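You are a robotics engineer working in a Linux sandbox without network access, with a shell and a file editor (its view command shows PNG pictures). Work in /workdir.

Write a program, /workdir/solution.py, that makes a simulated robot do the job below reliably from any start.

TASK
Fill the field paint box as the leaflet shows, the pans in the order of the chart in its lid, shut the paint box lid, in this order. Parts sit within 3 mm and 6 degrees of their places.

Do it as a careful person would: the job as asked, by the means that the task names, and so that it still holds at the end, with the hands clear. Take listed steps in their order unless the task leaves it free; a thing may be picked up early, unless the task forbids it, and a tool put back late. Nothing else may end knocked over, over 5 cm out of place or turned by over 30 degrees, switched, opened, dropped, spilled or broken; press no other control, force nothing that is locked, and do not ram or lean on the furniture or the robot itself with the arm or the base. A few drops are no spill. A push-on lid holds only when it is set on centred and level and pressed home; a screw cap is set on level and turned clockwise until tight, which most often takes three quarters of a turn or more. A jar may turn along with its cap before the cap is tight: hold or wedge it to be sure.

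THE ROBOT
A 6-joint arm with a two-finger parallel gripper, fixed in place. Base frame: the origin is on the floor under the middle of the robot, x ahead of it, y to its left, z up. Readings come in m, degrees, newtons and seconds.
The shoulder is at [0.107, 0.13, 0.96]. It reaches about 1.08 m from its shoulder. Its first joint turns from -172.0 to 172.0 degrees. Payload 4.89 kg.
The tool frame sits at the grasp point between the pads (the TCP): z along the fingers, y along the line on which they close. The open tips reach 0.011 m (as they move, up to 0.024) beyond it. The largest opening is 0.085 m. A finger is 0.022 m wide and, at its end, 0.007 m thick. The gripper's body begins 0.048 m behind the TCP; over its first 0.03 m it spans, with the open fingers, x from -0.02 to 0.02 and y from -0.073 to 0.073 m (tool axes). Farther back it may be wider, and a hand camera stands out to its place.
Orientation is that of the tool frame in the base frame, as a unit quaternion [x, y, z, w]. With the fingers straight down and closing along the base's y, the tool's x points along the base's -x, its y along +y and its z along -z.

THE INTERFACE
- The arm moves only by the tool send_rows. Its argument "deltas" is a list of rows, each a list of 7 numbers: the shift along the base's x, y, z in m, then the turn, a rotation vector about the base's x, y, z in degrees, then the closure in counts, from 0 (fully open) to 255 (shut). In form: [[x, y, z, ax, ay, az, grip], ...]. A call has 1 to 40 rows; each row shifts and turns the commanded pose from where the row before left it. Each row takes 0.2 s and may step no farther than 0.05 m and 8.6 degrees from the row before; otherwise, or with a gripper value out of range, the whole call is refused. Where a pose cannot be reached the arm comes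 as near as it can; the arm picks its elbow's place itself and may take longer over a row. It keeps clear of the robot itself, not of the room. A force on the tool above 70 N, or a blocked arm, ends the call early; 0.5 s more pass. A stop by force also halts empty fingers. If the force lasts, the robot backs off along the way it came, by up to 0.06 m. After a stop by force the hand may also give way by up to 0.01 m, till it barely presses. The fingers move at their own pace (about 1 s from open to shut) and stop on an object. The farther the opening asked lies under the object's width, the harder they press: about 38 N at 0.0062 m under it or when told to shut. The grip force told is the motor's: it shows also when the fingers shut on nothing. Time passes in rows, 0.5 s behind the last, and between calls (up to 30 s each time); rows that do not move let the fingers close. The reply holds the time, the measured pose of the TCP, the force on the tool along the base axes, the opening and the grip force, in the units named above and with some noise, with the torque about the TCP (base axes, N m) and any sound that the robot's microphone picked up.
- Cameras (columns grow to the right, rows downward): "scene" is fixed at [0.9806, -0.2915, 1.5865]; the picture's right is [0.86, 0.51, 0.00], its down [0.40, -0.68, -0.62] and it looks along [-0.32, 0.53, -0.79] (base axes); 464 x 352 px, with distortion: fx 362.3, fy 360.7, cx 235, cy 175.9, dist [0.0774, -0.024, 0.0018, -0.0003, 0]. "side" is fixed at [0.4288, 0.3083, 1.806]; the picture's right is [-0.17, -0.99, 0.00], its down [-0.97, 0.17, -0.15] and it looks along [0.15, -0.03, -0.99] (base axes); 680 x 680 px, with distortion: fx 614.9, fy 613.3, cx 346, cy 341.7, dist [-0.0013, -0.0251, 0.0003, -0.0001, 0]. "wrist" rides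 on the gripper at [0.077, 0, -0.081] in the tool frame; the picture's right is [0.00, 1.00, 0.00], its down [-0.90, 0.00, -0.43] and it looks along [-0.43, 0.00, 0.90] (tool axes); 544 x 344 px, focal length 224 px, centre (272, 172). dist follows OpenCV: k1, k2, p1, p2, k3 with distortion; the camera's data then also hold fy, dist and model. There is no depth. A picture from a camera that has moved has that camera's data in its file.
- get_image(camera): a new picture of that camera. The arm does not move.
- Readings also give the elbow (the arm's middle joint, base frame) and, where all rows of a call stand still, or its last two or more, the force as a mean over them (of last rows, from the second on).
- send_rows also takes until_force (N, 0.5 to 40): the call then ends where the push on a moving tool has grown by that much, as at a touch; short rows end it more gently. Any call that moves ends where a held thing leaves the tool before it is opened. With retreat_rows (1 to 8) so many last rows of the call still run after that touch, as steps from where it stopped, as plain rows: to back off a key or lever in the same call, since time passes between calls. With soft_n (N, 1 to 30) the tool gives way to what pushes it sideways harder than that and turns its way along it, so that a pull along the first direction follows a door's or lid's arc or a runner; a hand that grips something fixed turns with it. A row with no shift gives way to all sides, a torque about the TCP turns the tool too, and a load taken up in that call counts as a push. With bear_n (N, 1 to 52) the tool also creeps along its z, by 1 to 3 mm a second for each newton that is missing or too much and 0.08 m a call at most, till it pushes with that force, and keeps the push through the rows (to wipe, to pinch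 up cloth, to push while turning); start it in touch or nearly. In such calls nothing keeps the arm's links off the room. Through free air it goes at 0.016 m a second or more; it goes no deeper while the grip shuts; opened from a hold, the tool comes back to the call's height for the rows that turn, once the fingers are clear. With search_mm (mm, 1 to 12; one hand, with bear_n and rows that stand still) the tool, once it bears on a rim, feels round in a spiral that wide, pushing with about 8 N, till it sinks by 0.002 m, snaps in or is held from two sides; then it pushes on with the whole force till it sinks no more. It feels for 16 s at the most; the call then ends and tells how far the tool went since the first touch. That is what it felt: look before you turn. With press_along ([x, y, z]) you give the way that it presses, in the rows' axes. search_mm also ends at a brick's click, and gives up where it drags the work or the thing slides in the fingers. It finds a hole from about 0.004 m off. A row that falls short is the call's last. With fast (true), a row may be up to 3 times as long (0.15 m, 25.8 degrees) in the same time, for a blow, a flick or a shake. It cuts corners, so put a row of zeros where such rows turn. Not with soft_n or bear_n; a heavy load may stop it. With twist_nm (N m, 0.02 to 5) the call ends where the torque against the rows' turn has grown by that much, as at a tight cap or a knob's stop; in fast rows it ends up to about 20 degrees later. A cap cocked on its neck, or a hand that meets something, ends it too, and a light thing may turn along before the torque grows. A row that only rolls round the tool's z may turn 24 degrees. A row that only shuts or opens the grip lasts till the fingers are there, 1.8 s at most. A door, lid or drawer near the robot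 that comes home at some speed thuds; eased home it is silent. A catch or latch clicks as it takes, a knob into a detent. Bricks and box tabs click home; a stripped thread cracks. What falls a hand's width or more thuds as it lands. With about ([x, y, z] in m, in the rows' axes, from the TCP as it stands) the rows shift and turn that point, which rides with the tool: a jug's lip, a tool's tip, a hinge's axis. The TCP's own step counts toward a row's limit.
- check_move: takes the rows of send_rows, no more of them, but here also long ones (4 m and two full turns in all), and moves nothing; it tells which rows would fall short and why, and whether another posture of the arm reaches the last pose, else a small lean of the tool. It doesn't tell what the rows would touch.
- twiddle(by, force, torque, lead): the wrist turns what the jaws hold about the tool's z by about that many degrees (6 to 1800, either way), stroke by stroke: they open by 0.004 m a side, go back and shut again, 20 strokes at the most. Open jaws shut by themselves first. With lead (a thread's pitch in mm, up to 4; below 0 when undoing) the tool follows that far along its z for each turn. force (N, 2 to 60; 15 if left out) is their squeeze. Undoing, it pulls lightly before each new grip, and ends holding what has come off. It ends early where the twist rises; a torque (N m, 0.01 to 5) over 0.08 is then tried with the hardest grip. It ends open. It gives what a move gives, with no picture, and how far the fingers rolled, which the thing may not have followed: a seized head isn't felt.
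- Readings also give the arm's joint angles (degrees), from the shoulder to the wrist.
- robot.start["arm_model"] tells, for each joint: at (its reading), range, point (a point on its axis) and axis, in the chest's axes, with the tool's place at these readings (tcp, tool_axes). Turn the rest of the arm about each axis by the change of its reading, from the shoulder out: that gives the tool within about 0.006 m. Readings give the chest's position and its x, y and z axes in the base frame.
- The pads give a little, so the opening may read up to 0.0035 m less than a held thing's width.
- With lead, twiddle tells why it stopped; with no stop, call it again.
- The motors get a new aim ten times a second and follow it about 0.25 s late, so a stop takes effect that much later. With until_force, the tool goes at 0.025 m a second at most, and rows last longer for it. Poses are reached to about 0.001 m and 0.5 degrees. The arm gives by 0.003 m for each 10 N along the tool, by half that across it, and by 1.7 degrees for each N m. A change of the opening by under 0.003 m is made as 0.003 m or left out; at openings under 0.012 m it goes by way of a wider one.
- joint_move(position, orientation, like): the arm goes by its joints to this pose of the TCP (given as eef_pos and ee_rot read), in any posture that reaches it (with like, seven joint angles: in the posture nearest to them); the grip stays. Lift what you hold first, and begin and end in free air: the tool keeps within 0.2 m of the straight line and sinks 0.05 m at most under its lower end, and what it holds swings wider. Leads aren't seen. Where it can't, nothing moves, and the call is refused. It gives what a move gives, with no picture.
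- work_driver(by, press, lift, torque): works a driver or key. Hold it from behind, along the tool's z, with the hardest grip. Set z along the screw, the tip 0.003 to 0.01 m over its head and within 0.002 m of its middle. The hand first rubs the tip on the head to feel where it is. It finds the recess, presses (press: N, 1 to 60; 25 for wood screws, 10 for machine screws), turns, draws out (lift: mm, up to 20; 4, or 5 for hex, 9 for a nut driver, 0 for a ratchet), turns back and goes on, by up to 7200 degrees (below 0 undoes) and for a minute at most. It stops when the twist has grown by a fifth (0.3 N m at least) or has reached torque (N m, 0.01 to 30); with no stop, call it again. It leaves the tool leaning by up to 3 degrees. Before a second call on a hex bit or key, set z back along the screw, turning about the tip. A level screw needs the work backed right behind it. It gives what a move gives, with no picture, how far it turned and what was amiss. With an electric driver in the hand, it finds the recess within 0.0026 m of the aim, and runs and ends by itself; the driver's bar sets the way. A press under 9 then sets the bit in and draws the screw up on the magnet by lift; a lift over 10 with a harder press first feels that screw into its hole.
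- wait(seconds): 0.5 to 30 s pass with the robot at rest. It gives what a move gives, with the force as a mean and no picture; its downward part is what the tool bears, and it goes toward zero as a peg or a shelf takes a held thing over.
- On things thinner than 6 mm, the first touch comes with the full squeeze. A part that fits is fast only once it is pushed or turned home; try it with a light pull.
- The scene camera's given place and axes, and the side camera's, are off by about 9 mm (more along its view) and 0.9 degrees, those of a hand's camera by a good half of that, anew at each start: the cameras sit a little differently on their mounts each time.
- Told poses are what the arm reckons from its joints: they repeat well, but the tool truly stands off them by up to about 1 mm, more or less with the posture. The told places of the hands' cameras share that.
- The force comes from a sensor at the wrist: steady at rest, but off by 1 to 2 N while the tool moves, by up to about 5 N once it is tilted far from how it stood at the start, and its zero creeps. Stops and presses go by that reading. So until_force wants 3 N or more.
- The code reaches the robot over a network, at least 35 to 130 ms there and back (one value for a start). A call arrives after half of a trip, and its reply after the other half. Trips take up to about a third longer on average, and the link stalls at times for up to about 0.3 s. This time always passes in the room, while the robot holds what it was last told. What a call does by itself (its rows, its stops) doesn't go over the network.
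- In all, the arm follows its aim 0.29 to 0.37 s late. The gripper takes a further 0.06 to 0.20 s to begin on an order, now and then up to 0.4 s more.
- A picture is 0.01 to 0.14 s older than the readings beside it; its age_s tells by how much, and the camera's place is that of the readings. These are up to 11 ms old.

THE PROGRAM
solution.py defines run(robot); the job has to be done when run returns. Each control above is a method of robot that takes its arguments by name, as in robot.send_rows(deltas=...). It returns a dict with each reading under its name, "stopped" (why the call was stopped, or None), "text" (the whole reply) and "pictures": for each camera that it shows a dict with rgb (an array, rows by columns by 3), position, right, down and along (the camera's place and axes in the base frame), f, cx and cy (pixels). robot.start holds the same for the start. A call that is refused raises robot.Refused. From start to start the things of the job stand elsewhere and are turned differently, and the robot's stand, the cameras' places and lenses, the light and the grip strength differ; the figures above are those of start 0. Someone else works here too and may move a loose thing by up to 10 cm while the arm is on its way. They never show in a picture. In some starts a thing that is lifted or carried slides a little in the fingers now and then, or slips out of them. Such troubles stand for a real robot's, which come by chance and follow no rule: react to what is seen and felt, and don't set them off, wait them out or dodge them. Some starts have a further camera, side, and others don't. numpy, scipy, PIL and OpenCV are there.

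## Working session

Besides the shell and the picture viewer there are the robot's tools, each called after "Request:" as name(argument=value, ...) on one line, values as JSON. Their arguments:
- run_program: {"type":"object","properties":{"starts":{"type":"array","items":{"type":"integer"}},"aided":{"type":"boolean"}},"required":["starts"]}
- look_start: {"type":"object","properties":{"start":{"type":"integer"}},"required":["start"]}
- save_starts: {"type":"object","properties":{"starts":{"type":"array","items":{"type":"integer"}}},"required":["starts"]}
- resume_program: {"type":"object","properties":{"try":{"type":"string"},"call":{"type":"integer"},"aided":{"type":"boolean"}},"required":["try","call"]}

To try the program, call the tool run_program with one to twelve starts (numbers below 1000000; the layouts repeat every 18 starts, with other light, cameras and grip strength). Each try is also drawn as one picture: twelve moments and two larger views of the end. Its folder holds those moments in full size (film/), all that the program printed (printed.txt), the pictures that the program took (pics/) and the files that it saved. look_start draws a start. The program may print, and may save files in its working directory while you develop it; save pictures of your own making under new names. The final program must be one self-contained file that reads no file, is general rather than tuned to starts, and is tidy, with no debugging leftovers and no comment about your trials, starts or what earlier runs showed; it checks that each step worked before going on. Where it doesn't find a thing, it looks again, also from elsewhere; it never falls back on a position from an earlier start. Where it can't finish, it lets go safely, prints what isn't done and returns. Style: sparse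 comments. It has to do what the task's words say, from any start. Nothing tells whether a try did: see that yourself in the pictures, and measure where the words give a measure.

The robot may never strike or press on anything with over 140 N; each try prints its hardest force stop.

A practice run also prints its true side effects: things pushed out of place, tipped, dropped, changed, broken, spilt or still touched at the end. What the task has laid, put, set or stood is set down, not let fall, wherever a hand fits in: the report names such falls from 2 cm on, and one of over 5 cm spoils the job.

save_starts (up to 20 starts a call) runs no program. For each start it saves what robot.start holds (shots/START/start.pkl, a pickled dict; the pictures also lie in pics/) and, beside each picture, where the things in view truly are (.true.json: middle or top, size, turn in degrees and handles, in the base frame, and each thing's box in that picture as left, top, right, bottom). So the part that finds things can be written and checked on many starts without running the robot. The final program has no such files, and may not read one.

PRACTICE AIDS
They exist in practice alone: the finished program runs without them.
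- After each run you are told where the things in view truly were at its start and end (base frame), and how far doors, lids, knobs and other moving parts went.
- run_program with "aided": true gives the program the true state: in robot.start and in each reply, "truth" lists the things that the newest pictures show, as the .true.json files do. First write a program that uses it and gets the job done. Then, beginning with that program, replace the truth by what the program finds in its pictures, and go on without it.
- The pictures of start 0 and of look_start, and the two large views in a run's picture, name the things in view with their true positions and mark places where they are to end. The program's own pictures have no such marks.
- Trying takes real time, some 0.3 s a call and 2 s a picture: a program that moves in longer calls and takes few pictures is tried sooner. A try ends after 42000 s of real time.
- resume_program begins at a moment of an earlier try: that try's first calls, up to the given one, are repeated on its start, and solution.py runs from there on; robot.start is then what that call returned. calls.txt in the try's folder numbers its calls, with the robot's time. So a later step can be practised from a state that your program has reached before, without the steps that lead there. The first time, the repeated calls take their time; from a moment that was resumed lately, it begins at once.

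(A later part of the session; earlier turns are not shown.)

View /workdir/v/a.png

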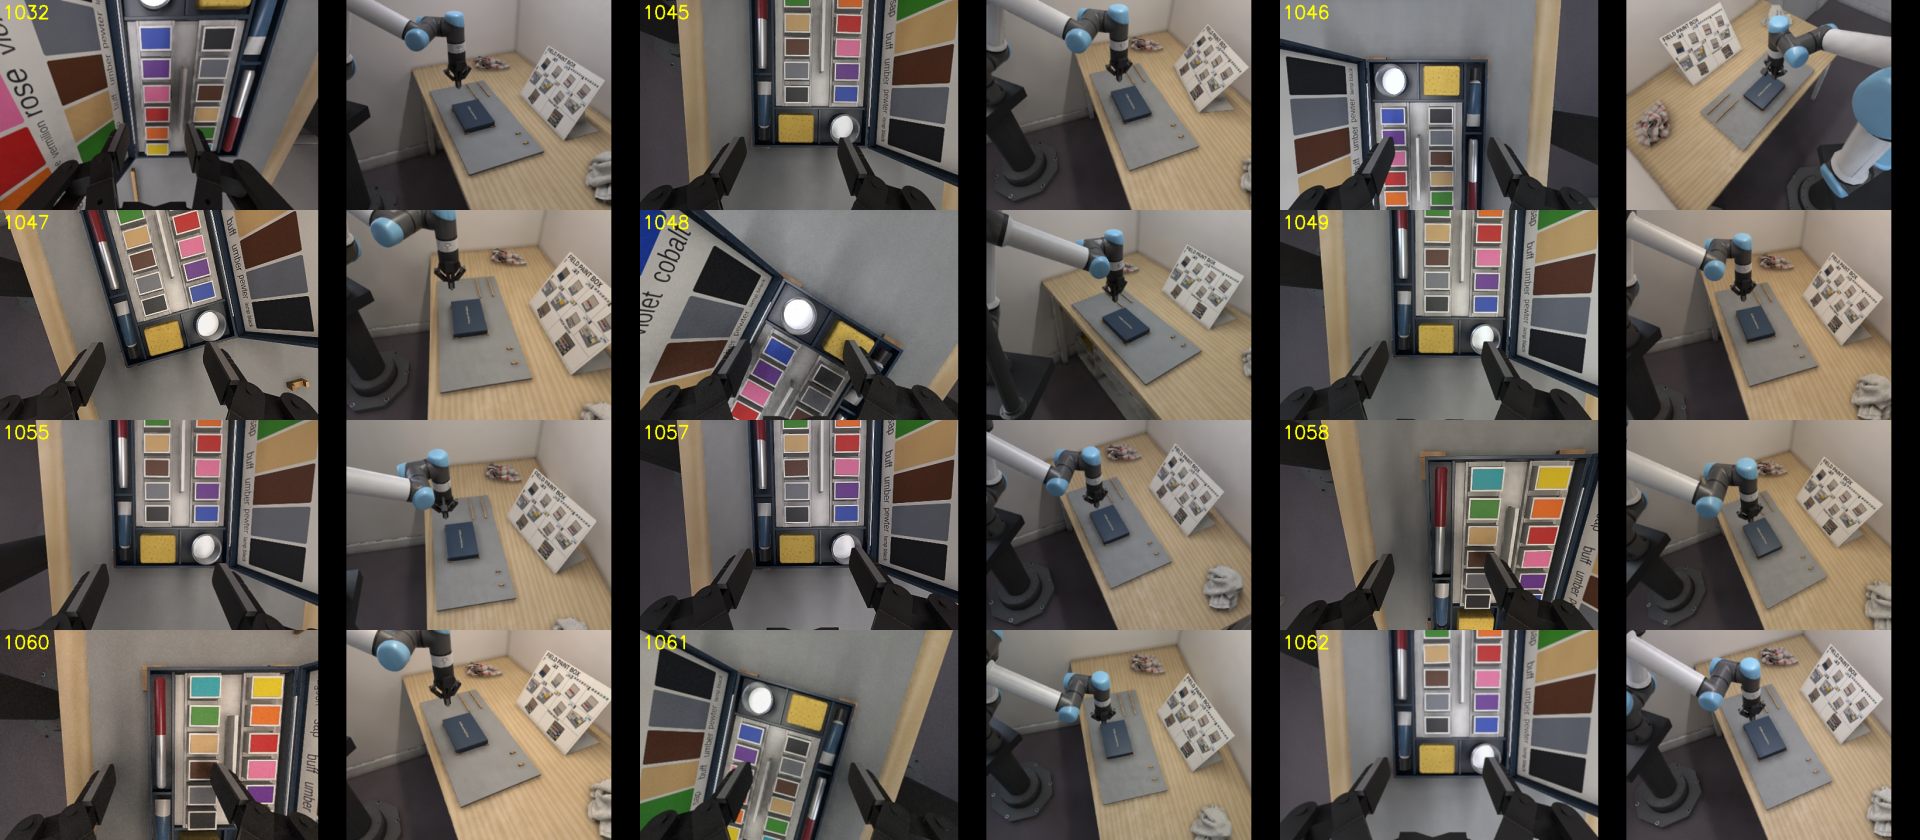

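```bash
cd /workdir && cmp solution.py final_candidate5.py && echo same; cat runs/035_start1032/printed.txt | head -60; ls runs/035_start1032/pics | sed -n 1,200p | tr '\n' ' '; wc -l src/*.py
```

```text
same
The paint pan 3 is not stowed: it is not where it was
The box is filled and shut.
000_scene.json 000_scene.png 000_side.json 000_side.png 000_wrist.json 000_wrist.png 002_wrist.json 002_wrist.png 005_wrist.json 005_wrist.png 007_wrist.json 007_wrist.png 010_wrist.json 010_wrist.png 012_wrist.json 012_wrist.png 015_wrist.json 015_wrist.png 017_wrist.json 017_wrist.png 020_wrist.json 020_wrist.png 023_wrist.json 023_wrist.png 025_wrist.json 025_wrist.png 028_wrist.json 028_wrist.png 030_wrist.json 030_wrist.png 034_wrist.json 034_wrist.png 037_wrist.json 037_wrist.png 041_wrist.json 041_wrist.png 043_wrist.json 043_wrist.png 046_wrist.json 046_wrist.png 049_wrist.json 049_wrist.png 051_wrist.json 051_wrist.png 055_wrist.json 055_wrist.png 060_wrist.json 060_wrist.png 064_wrist.json 064_wrist.png 073_wrist.json 073_wrist.png 077_wrist.json 077_wrist.png 080_wrist.json 080_wrist.png 084_wrist.json 084_wrist.png 088_wrist.json 088_wrist.png 092_wrist.json 092_wrist.png 101_wrist.json 101_wrist.png 104_wrist.json 104_wrist.png 107_wrist.json 107_wrist.png 111_wrist.json 111_wrist.png 115_wrist.json 115_wrist.png 119_wrist.json 119_wrist.png 129_wrist.json 129_wrist.png 132_wrist.json 132_wrist.png 135_wrist.json 135_wrist.png 139_wrist.json 139_wrist.png 143_wrist.json 143_wrist.png 147_wrist.json 147_wrist.png 156_wrist.json 156_wrist.png 158_wrist.json 158_wrist.png 162_wrist.json 162_wrist.png 164_wrist.json 164_wrist.png 166_wrist.json 166_wrist.png 168_wrist.json 168_wrist.png 170_wrist.json 170_wrist.png 176_wrist.json 176_wrist.png 184_wrist.json 184_wrist.png 186_wrist.json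 186_wrist.png 192_wrist.json 192_wrist.png 198_wrist.json 198_wrist.png 200_wrist.json 200_wrist.png 205_wrist.json 205_wrist.png 212_wrist.json 212_wrist.png 214_wrist.json 214_wrist.png 219_wrist.json 219_wrist.png 225_wrist.json 225_wrist.png 227_wrist.json 227_wrist.png 233_wrist.json 233_wrist.png 238_wrist.json 238_wrist.png 240_wrist.json 240_wrist.png 244_wrist.json 244_wrist.png 248_wrist.json 248_wrist.png 251_wrist.json 251_wrist.png 261_wrist.json 261_wrist.png 265_wrist.json 265_wrist.png 267_wrist.json 267_wrist.png 270_wrist.json 270_wrist.png 274_wrist.json 274_wrist.png 277_wrist.json 277_wrist.png 286_wrist.json 286_wrist.png 288_wrist.json 288_wrist.png 291_wrist.json 291_wrist.png 295_wrist.json 295_wrist.png 298_wrist.json 298_wrist.png 306_wrist.json 306_wrist.png 309_wrist.json 309_wrist.png 311_wrist.json 311_wrist.png 314_wrist.json 314_wrist.png 318_wrist.json 318_wrist.png 321_wrist.json 321_wrist.png 330_wrist.json 330_wrist.png 333_wrist.json 333_wrist.png 335_wrist.json 335_wrist.png 338_wrist.json 338_wrist.png 342_wrist.json 342_wrist.png 345_wrist.json 345_wrist.png 353_wrist.json 353_wrist.png 356_wrist.json 356_wrist.png 358_wrist.json 358_wrist.png 361_wrist.json 361_wrist.png 365_wrist.json 365_wrist.png 368_wrist.json 368_wrist.png 376_wrist.json 376_wrist.png 380_wrist.json 380_wrist.png 383_wrist.json 383_wrist.png    197 src/p1_base.py
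   148 src/p2_parts.py
   170 src/p3_vision.py
   190 src/p4_find.py
   425 src/p4_things.py
   174 src/p5_arm.py
   178 src/p6_plan.py
   260 src/p7_bench.py
   398 src/p8_hand.py
   213 src/p9_job.py
  2353 total
```

```bash
cd /workdir && cat src/p8_hand.py
```

```text
# ---------------------------------------------------------------- picking up and setting down

STEEPEST, RELEASE, HOVER, LEAST_LIFT = 66.0, 3.6, 15.0, 12.0
STAGES = [(s * x, y) for s in (-1, 1) for x in range(170, 291, 30) for y in range(-100, 51, 30)]
NUDGES = [(0, 0), (-0.8, 0), (0.8, 0), (0, -0.8), (0, 0.8), (-1.6, 0), (1.6, 0)]
BENDS = sorted(itertools.product((0, 12, -12, 25, -25, 38, -38), (0, 5, -5, 10, -10)),
               key=lambda bend: abs(bend[0]) + 3 * abs(bend[1]))
ATTITUDES = np.array([tool_pose((0, 0, 0), yaw, pitch) @ turn(Z, spin)
                      for yaw in range(0, 360, 10) for pitch in range(0, 66, 5) for spin in range(0, 360, 30)])
DRAG_LENGTH, DRAG_HEIGHT = 35.0, 7.0
SLIDING, IN_FINGERS = (3, 3, 0.05, 0.02, 0.02, 4), (0.3, 2, 2, 4, 1, 1)

Pick = collections.namedtuple("Pick", "T up rise opening cost")
Transfer = collections.namedtuple("Transfer", "grip pick stage")


class Hand:
    """Plans and makes the transfer of one thing, to its seat or to a stage for a new grip."""

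    def __init__(self, bench):
        self.bench, self.arm, self.plan = bench, bench.arm, bench.plan
        self.hold = self.bias = self.taken_at = self.way_back = self.width = self.widths = None
        self.blocked, self.drawn = [], []

    def effort(self, T):
        stretch, _, roll, _ = self.arm.solve(T)
        return 0.1 * lean(T) + 400 * max(0, stretch[0] - 0.975) + 0.2 * max(0, abs(roll[0]) - 150)

    def way_in(self, thing, T, width):
        """How the fingers can get round the thing to pose T, and away with it; or None."""
        plan, skip = self.plan, [thing]
        if lean(T) > STEEPEST or not self.arm.reaches(T)[0] or plan.room(T, width, skip=skip, fingers=0.5)[0] < 0:
            return None
        load = moved(thing.blocks(), inv(T))
        lift = plan.hover(T, CARRY_HEIGHT, width, load)[2, 3] - T[2, 3]
        ups = [unit(Z - T[2, 1] * T[:3, 1])]
        ups += [-T[:3, 2], unit(ups[0] - T[:3, 2])] * bool(between(ups[0], -T[:3, 2]) > 5)
        for height, up, extra in itertools.product((max(lift, 20), LEAST_LIFT), ups, (16, 10, 6)):
            path = np.array([shift(*d * up / up[2]) @ T for d in np.linspace(0, height, 6)])
            if self.arm.reaches(path, STRETCHED).all():
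                room = plan.room(path, width + extra, skip=skip, fingers=0.5).min()
                if room > 0 and plan.room(path[2:], width, load, skip, -0.5).min() > 0:
                    cost = self.effort(T) - 0.4 * extra - 2 * min(room, 3) + 20 * (height == LEAST_LIFT)
                    return Pick(T, up, height / up[2], width + extra, cost)
        return None

    def way_out(self, thing, goal, hold, width, drops, margin=0.3):
        """The cost of letting go over the goal, and the lowest tool pose for it; or None."""
        for drop in drops:
            T = shift(z=drop) @ goal @ inv(hold)
            path = np.array([shift(z=z) @ T for z in (0, 5, 10, 20, 30)])
            if lean(T) > STEEPEST or not self.arm.reaches(path).all():
                return None
            room = min(self.plan.room(path, gap, skip=[thing], fingers=margin, body=2).min()
                       for gap in (width, width + RELEASE))
            if room > 0:
                return self.effort(T) + 2 * drop - 3 * min(room, 2), T
        return None

    def has_routes(self, thing, grip, pick, goal):
        above, load = shift(*pick.rise * pick.up) @ pick.T, moved(thing.solids, inv(grip.T))
        over = self.plan.hover(shift(z=HOVER + thing.drops[-1]) @ goal @ grip.T, 21, grip.width, load)
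        return (self.plan.route(above, over, grip.width, load, [thing]) is not None
                and self.plan.course(above, pick.opening) is not None)

    def to_seat(self, thing):
        seat, options = self.bench.seat(thing), []
        for grip in thing.grips():
            out = self.way_out(thing, seat, inv(grip.T), grip.width, thing.drops)
            if out:
                cost = grip.cost + out[0] + 0.02 * norm((out[1] @ self.arm.rig.mount)[:2, 3])
                options += [(cost + 0.3 * lean(thing.T @ A @ grip.T), grip, A) for A in thing.alike]
        roll_now, found = self.arm.solve(self.arm.aimed)[2][0], []
        for cost, grip, A in sorted(options, key=lambda o: o[0]):
            pick = self.way_in(thing, thing.T @ A @ grip.T, grip.width) if len(found) < 24 else None
            if pick:
                rolls = self.arm.solve([pick.T, seat @ grip.T])[2]
                cost += pick.cost + 0.01 * (abs(rolls[0] - roll_now) + abs(rolls[1] - rolls[0]))
                found.append((cost, grip, pick))
        return next((Transfer(grip, pick, None) for _, grip, pick in sorted(found, key=lambda f: f[0])[:5]
                     if self.has_routes(thing, grip, pick, seat)), None)

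    def stages(self, thing):
        """Free spots on the mat, best first."""
        others = [b for b in self.bench.obstacles([thing]) if b.corners()[:, 2].max() > 1]
        spots = np.array([(x, y, 5.0) for x, y in STAGES])
        free = np.min([b.distance(spots) for b in others], 0) - norm(thing.half[:2])
        costs = 0.03 * norm(spots - thing.at, axis=1) - np.minimum(free, 45)
        costs += sum(60 * (norm(spots[:, :2] - spot, axis=1) < 45) for spot in self.blocked)
        costs += 600 * np.maximum(0, self.arm.solve([tool_pose(p + 40 * Z, 0) for p in spots])[0] - 0.93)
        return [spots[i, :2] for i in np.argsort(costs) if free[i] > 6][:6]

    def stage_for(self, thing, resting, spots, hold, width, origin):
        """Where, and turned which way, the thing can be set down in that resting pose; or None."""
        def cost(S):
            return self.effort(S @ inv(hold)) + 0.03 * norm(rotvec(S @ inv(origin @ hold)))

        for spot in spots:
            for stage in sorted((flat(*spot, 0, yaw) @ resting for yaw in range(0, 360, 30)), key=cost):
                if self.way_out(thing, stage, hold, width, Thing.drops) and self.handy(thing, stage):
                    return stage
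        return None

    def reachable_grips(self, thing, grips, skew=0, roll=0, way=0 * X):
        """Those grips that have room, with the hand so far askew and the thing shifted that way; each with its pose."""
        upwards, found, T = thing.lying()[0][2, :3], [], shift(*way) @ thing.T
        for width in {g.width for g in grips}:
            some = [g for g in grips if g.width == width and (45 + 9 * abs(roll)) * g.cost < 2500]
            poses = np.reshape([T @ turn(upwards, skew) @ turn(np.cross(upwards, g.T[:3, 1]), roll) @ g.T
                                for g in some], (-1, 4, 4))
            near = np.flatnonzero(self.arm.reaches(poses)) if some else []
            if len(near):
                room = self.plan.room(poses[near], width + 6, skip=[thing], fingers=0.5)
                found += [(some[i], poses[i]) for i in near[room > 0]]
        return found

    def to_stage(self, thing):
        """A transfer to a free spot on the mat, from where the thing is nearer to being stowed."""
        spots, loose = self.stages(thing), [g for g in thing.loose_grips() if lean(thing.T @ g.T) < STEEPEST]
        for bend in BENDS if thing.skews else BENDS[:1]:
            reachable = self.reachable_grips(thing, loose, *bend)
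            for resting in thing.restings():
                options = [(g.cost + 0.006 * (lean(T) ** 2 + lean(resting @ g.T) ** 2), g, T) for g, T in reachable
                           if lean(resting @ g.T) < STEEPEST - 2]
                tries = 0
                for _, grip, T in sorted(options, key=lambda o: o[0]):
                    if any(bend):
                        grip = grip._replace(width=2 * thing.half @ abs(T[:3, 1] @ thing.T[:3, :3]))
                    hand = moved(finger_blocks(grip.width) + HAND_BODY, resting @ grip.T)
                    pick = lowest(hand) > -1 and self.way_in(thing, T, grip.width)
                    if pick:
                        stage = self.stage_for(thing, resting, spots, inv(grip.T), grip.width, T)
                        if stage is not None and self.has_routes(thing, grip, pick, stage):
                            return Transfer(grip, pick, stage)
                        tries += 1
                        if tries == 4:
                            break
        return None

    def handy(self, thing, stage):
        """Whether the next grip will have room there."""
        there = type(thing)(stage)
        if type(thing) is Pan and there.upper_face:
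            return True
        level = shift(*there.at) @ there.lying()[0]
        poses = np.array([level @ A @ g.T for g in thing.grips()[:2] for A in thing.alike[:12]])
        return (self.arm.reaches(poses, 0.985)
                & (self.plan.room(poses, thing.grips()[0].width + 16, skip=[thing]) > 0)).any()

    def take(self, thing, transfer, views):
        """Check that the thing is still there, grip it and lift it."""
        arm, pick, screens = self.arm, transfer.pick, self.bench.screens()
        if not self.plan.travel(shift(*pick.rise * pick.up) @ pick.T, pick.opening):
            raise Trouble("there is no way to it")
        view, again = arm.look(), copy.copy(thing)
        if not thing.level:
            again.refine([view, *views], screens, (2, 2, 2, 2, 2, 2))
        again.refine([view], screens, SLIDING)
        log("pregrasp", again.fit, again.at - thing.at, rotvec(again.T @ inv(thing.T)))
        if again.fit < thing.sure - 0.2 or norm(again.at - thing.at) > 6:
            self.bench.puzzling_views = [view]
            raise Trouble("it is not where it was")
        spin = rotvec(again.T @ inv(thing.T))[2]
        T, thing.T = shift(*again.at) @ turn(Z, spin) @ shift(*-thing.at) @ pick.T, again.T
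        self.way_back = shift(*pick.rise * pick.up) @ T
        near = shift(*min(HOVER, pick.rise) * pick.up) @ T
        if not (arm.settle(near, 0.7) and arm.move(T, stride=3, until_force=TOUCH)):
            raise Trouble("the fingers met something")
        self.close_on(thing, transfer.grip.width)
        if not self.holding():
            arm.grip(pick.opening)
            raise Trouble("the grip did not hold")
        thing.held, thing.stowed = True, False
        self.learn_hold(thing)
        self.taken_at = thing.T
        if not arm.move(self.way_back, stride=8):
            raise Trouble("it could not be lifted")
        self.way_back = None

    def close_on(self, thing, width):
        """Shut the fingers; a thing that is taken askew may turn square to them."""
        arm = self.arm
        across = thing.T[:3, :3].T @ arm.pose[:3, 1]
        square = np.eye(3)[abs(across).argmax()] * np.sign(across)
        least = min(width, 2 * thing.half @ abs(square)) if thing.skews else width
        arm.grip(least - thing.squeeze)
        if thing.springy:
            arm.steady_grip()
        log("gripped", arm.gap, arm.squeeze, arm.force, width, least)
        self.width, self.widths = width, (max(arm.opening - 1.5, 0.5 * least), width + 3)
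        if thing.skews and arm.gap < least + 1.5:
            self.width, thing.T = least, thing.T @ swing(square, across)

    def holding(self):
        return self.arm.squeeze > 1.5 and self.widths[0] < self.arm.gap < self.widths[1]

    def fit_held(self, thing, view, hold, slack, doubt=0.2):
        """The thing's place in the fingers according to the view, or None."""
        tool, other = self.arm.pose, copy.copy(thing)
        other.T = tool @ hold
        fingers = moved(finger_blocks(self.arm.gap), tool)
        other.refine([view], fingers, slack, (6, 3, 2, 2), turn(Z, bearing(tool[:3, 1])))
        log("held", other.fit, (inv(tool) @ other.T - hold)[:3, 3], rotvec(inv(tool) @ other.T @ inv(hold)), self.arm.gap, self.arm.squeeze)
        return inv(tool) @ other.T if other.fit > thing.sure - doubt else None

    def learn_hold(self, thing):
        """Before the thing is lifted, see how it looks in the fingers; slides are judged against that."""
        view, hold = self.arm.look(), inv(self.arm.pose) @ thing.T
        self.hold = shift(y=-hold[1, 3]) @ hold
        shoved = self.fit_held(thing, view, self.hold, (0.3, 3, 0.05, 0.02, 0.02, 1), -0.1)
        if shoved is not None and norm((shoved - self.hold)[:3, 3]) > 1.5:
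            self.hold = shoved
        seen = self.fit_held(thing, view, self.hold, IN_FINGERS)
        self.bias = np.eye(4) if seen is None else inv(seen) @ self.hold
        thing.T = self.arm.pose @ self.hold

    def see_held(self, thing):
        """A view in which the thing's place in the fingers is checked."""
        view = self.arm.look()
        if not self.holding():
            raise Trouble("it slipped out")
        before = self.hold @ inv(self.bias)
        seen = self.fit_held(thing, view, before, IN_FINGERS)
        if seen is not None:
            sight = unit((before - self.arm.rig.mount)[:3, 3])
            change = norm(np.cross((seen - before)[:3, 3], sight)), norm(rotvec(seen @ inv(before)))
            if np.greater(change, thing.tremor).any():
                self.hold = seen @ self.bias
                log("SLID")
        thing.T = self.arm.pose @ self.hold
        return view

    def release_pose(self, thing, grip, stage):
        """The tool's pose for letting go, and the thing's after that. A slight tilt is left to right itself."""
        if stage is None:
            goal, drops = self.bench.seat(thing) @ shift(thing.lead), thing.drops
        else:
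            goal, drops = stage, Thing.drops + (4.5, 6.0, 8.0)
        held = goal @ grip.T @ self.hold
        goal = min((goal @ A for A in thing.alike), key=lambda G: norm(rotvec(held @ inv(G))))
        if stage is not None:
            goal = flat(*goal[:3, 3], rotvec(held @ inv(goal))[2]) @ attitude(goal)
        tilt = rotvec(held @ inv(goal)) * (1, 1, 0)
        for margin, allowed in itertools.product((0.3, -0.7, -2), (thing.tremor[1], 10 if stage is None else 25)):
            G = shift(*goal[:3, 3]) @ turn(unit(tilt), min(norm(tilt), allowed)) @ attitude(goal)
            G = shift(z=lowest(moved(thing.solids, goal)) - lowest(moved(thing.solids, G))) @ G
            out = self.way_out(thing, G, self.hold, self.width, drops, margin)
            if out:
                log("drop", (out[1] @ self.hold)[2, 3] - goal[2, 3], margin, tilt)
                return out[1], goal
        raise Trouble("it sits badly in the fingers")

    def put(self, thing, grip, stage):
        """Carry the held thing to the stage, or else to its seat, lower it and let go."""
        arm, load = self.arm, moved(thing.solids, self.hold)
        T, goal = self.release_pose(thing, grip, stage)
        above = self.plan.hover(shift(z=HOVER) @ T, 21, self.width, load)
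        way = self.plan.route(arm.aimed, above, self.width, load)
        if way is None:
            raise Trouble("there is no way to carry it")
        self.plan.follow(way, self.width, load)
        for nudge in NUDGES if stage is None else NUDGES[:1]:
            view = self.see_held(thing)
            if stage is None:
                self.bench.track(view)
            T, goal = self.release_pose(thing, grip, stage)
            T, entry = shift(*nudge) @ T, thing.entry - ((T @ self.hold)[2, 3] - goal[2, 3])
            self.way_back = shift(z=HOVER) @ T
            if self.lower(T, entry) < (np.clip(entry - 1.5, 1.2, 2.2) if stage is None else 5.5):
                break
            arm.move(self.way_back, above, stride=8)
        else:
            self.blocked.append(goal[:2, 3])
            raise Trouble("it does not go down")
        arm.grip(max(arm.gap, self.width) + RELEASE + 0.6)
        thing.held, thing.T, self.way_back = False, goal, None
        arm.move(shift(z=30) @ T, stride=8)

    def lower(self, T, entry):
        """Go down to T, which lies entry below where the thing may catch. Gives how far above it was held up."""
        arm = self.arm
        touched = not arm.settle(shift(z=max(entry, 0) + 2.5) @ T)
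        if not touched:
            arm.move(arm.aimed, rest=4)
            free = arm.force
            touched = not arm.move(T, stride=1.2, rest=5, until_force=TOUCH) or arm.force[2] > free[2] + 2
            log("down", touched, arm.force - free, (arm.pose - T)[:3, 3], entry)
        short = arm.pose[2, 3] - T[2, 3]
        if touched:
            arm.move(shift(z=short + 0.4) @ T)
        if not self.holding():
            raise Trouble("it slipped out")
        return short * touched

    def stroke(self, T, way, gap, height):
        """From that height over T, press lightly on what lies under the finger tip, and draw it that way."""
        arm = self.arm
        if not self.plan.travel(shift(z=height) @ T, gap):
            raise Trouble("there is no way to it")
        self.way_back = shift(z=height) @ T
        arm.settle(shift(z=4) @ T)
        if any(push > 2.5 for push in arm.creep(T, 2.5, 0.5, 5.5)):
            log("stroke", way, arm.pose[2, 3] - T[2, 3], arm.force, gap, lean(T))
            arm.move(shift(*way) @ arm.aimed, stride=max(0.8, norm(way) / 20), until_force=12)
        arm.move(shift(z=3) @ arm.aimed, stride=0.8)
        arm.move(shift(z=height - 3) @ arm.aimed, stride=8)
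        self.way_back = None

    def nudge(self, rod, seat):
        """Roll or draw a rod towards the middle of its bay."""
        off = apply(inv(seat), rod.at)
        way = np.clip(-off[1] * rod.gearing, -8, 8) * Y if abs(off[1]) > abs(off[0]) else -off[0] * X
        start = off * (1, 1, 0) + rod.crest - way / 4
        start[1] = max(start[1], -2.6 - min(way[1], 0))
        poses = [seat @ tool_pose(start + tip_reach(0) * Z, yaw) for yaw in (0, 180)]
        self.stroke(min(poses, key=lambda T: abs(self.arm.solve(T)[2][0])), way, 0, HOVER + 3)

    def ease(self, poses, gap, thing):
        """For each pose, the least of its margins in room, in reach and in roll."""
        stretch, _, roll, _ = self.arm.solve(poses)
        ease = np.minimum(1000 * (STRETCHED - stretch), ROLL_LIMIT - abs(roll))
        if ease.max() > 0:
            ease[ease > 0] = np.minimum(ease[ease > 0], self.plan.room(poses[ease > 0], gap, skip=[thing]))
        return ease

    def drag_ways(self, thing):
        """The free ways to draw the thing that have not been tried yet, each with its merit."""
        levels, solids = self.bench.levels, moved(thing.blocks(), shift(z=1.5))
        loose = [g for g in thing.loose_grips() if lean(thing.T @ g.T) < STEEPEST]
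        tried = [way for start, way in self.drawn if norm(start - thing.at) < 8]
        for way in DRAG_LENGTH * ring(1, 0, count=24)[:, :3]:
            steps = np.array([shift(*k * way) for k in np.linspace(0.25, 1, 4)])
            if (clearance(steps, solids, self.bench.obstacles([thing])).min() > 0
                    and min(levels(thing.at + way)) >= min(levels(thing.at))
                    and all(between(way, other) > 20 for other in tried)):
                merit = 0.2 * (abs(thing.at[0] + way[0]) - abs(thing.at[0]))
                merit += 4 * np.log1p(len(self.reachable_grips(thing, loose, way=way)))
                # A tip that is drawn across a rod slips off it.
                yield merit - isinstance(thing, Rod) * norm(np.cross(way, thing.T[:3, 0])), way, steps

    def drags(self, thing):
        """The strokes by which one finger tip can draw the thing along, each with its merit."""
        ways = list(self.drag_ways(thing))
        for gap in (WIDEST, WIDEST / 2):
            poses = ATTITUDES.copy()
            corners = poses[:, :3, :3] @ np.vstack([b.corners() for b in finger_blocks(gap)]).T
            tips = corners[np.arange(len(poses)), :, corners[:, 2].argmin(1)]
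            poses[:, :3, 3] = thing.at + thing.lying()[1] * Z - tips
            ease = np.minimum(*[self.ease(shift(z=z) @ poses, gap, thing) for z in (0, DRAG_HEIGHT)])
            best = np.argsort(-ease)[:min(300, (ease > 0).sum())]
            for merit, way, steps in ways if len(best) else ():
                at_end = self.ease(shift(*way + DRAG_HEIGHT * Z) @ poses[best], gap, thing)
                merits = merit + np.minimum(at_end, 12) + np.minimum(ease[best], 6)
                for i in np.argsort(-merits)[:4]:
                    if at_end[i] > 0 and self.ease(steps @ poses[best[i]], gap, thing).min() > 0:
                        yield merits[i], poses[best[i]], way, gap

    def drag(self, thing):
        """Draw a thing that cannot be gripped to where the hand has more room."""
        for _, T, way, gap in sorted(self.drags(thing), key=lambda d: -d[0])[:12:2]:
            if self.plan.course(shift(z=DRAG_HEIGHT) @ T, gap):
                self.drawn.append((thing.at, way))
                self.stroke(T, way, gap, DRAG_HEIGHT)
                thing.T = shift(*way) @ thing.T
                return
        raise Trouble("it cannot be gripped")

    def recover(self):
        """After a failed step: get clear, and set down what is still held."""
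        arm, thing = self.arm, next((t for t in self.bench.things if t.held), None)
        for _ in range(4):
            back, self.way_back = self.way_back, None
            arm.move(arm.aimed if back is None else back, stride=8)
            if not (thing and thing.held and self.holding()):
                break
            with contextlib.suppress(Trouble):
                self.see_held(thing)
                resting = shift(z=thing.lying()[1]) @ thing.lying()[0]
                stage = self.stage_for(thing, resting, self.stages(thing), self.hold, self.width, arm.pose)
                self.put(thing, Grip(inv(self.hold), self.width, 0), self.taken_at if stage is None else stage)
        if thing and thing.held:
            if self.holding():
                self.let_go(thing)
            thing.held, thing.T = False, arm.pose @ self.hold
            thing.T[2, 3] = max(self.bench.levels(thing.at)) + thing.rise
            self.bench.last_seen[type(thing), thing.colour] = thing.at
            self.bench.falls.append(thing.at)
            way = self.plan.route(arm.aimed, self.plan.hover(arm.aimed, 45, arm.gap), arm.gap, skip=[thing])
            arm.move(*way or [arm.aimed], stride=8)

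    def let_go(self, thing):
        """Lower the thing onto whatever is below, and open."""
        arm = self.arm
        arm.move(shift(z=-MAT_THICK - lowest(moved(thing.solids, arm.pose @ self.hold))) @ arm.aimed,
                 stride=2, until_force=TOUCH)
        arm.grip(max(arm.gap, self.width) + RELEASE + 0.6)
```

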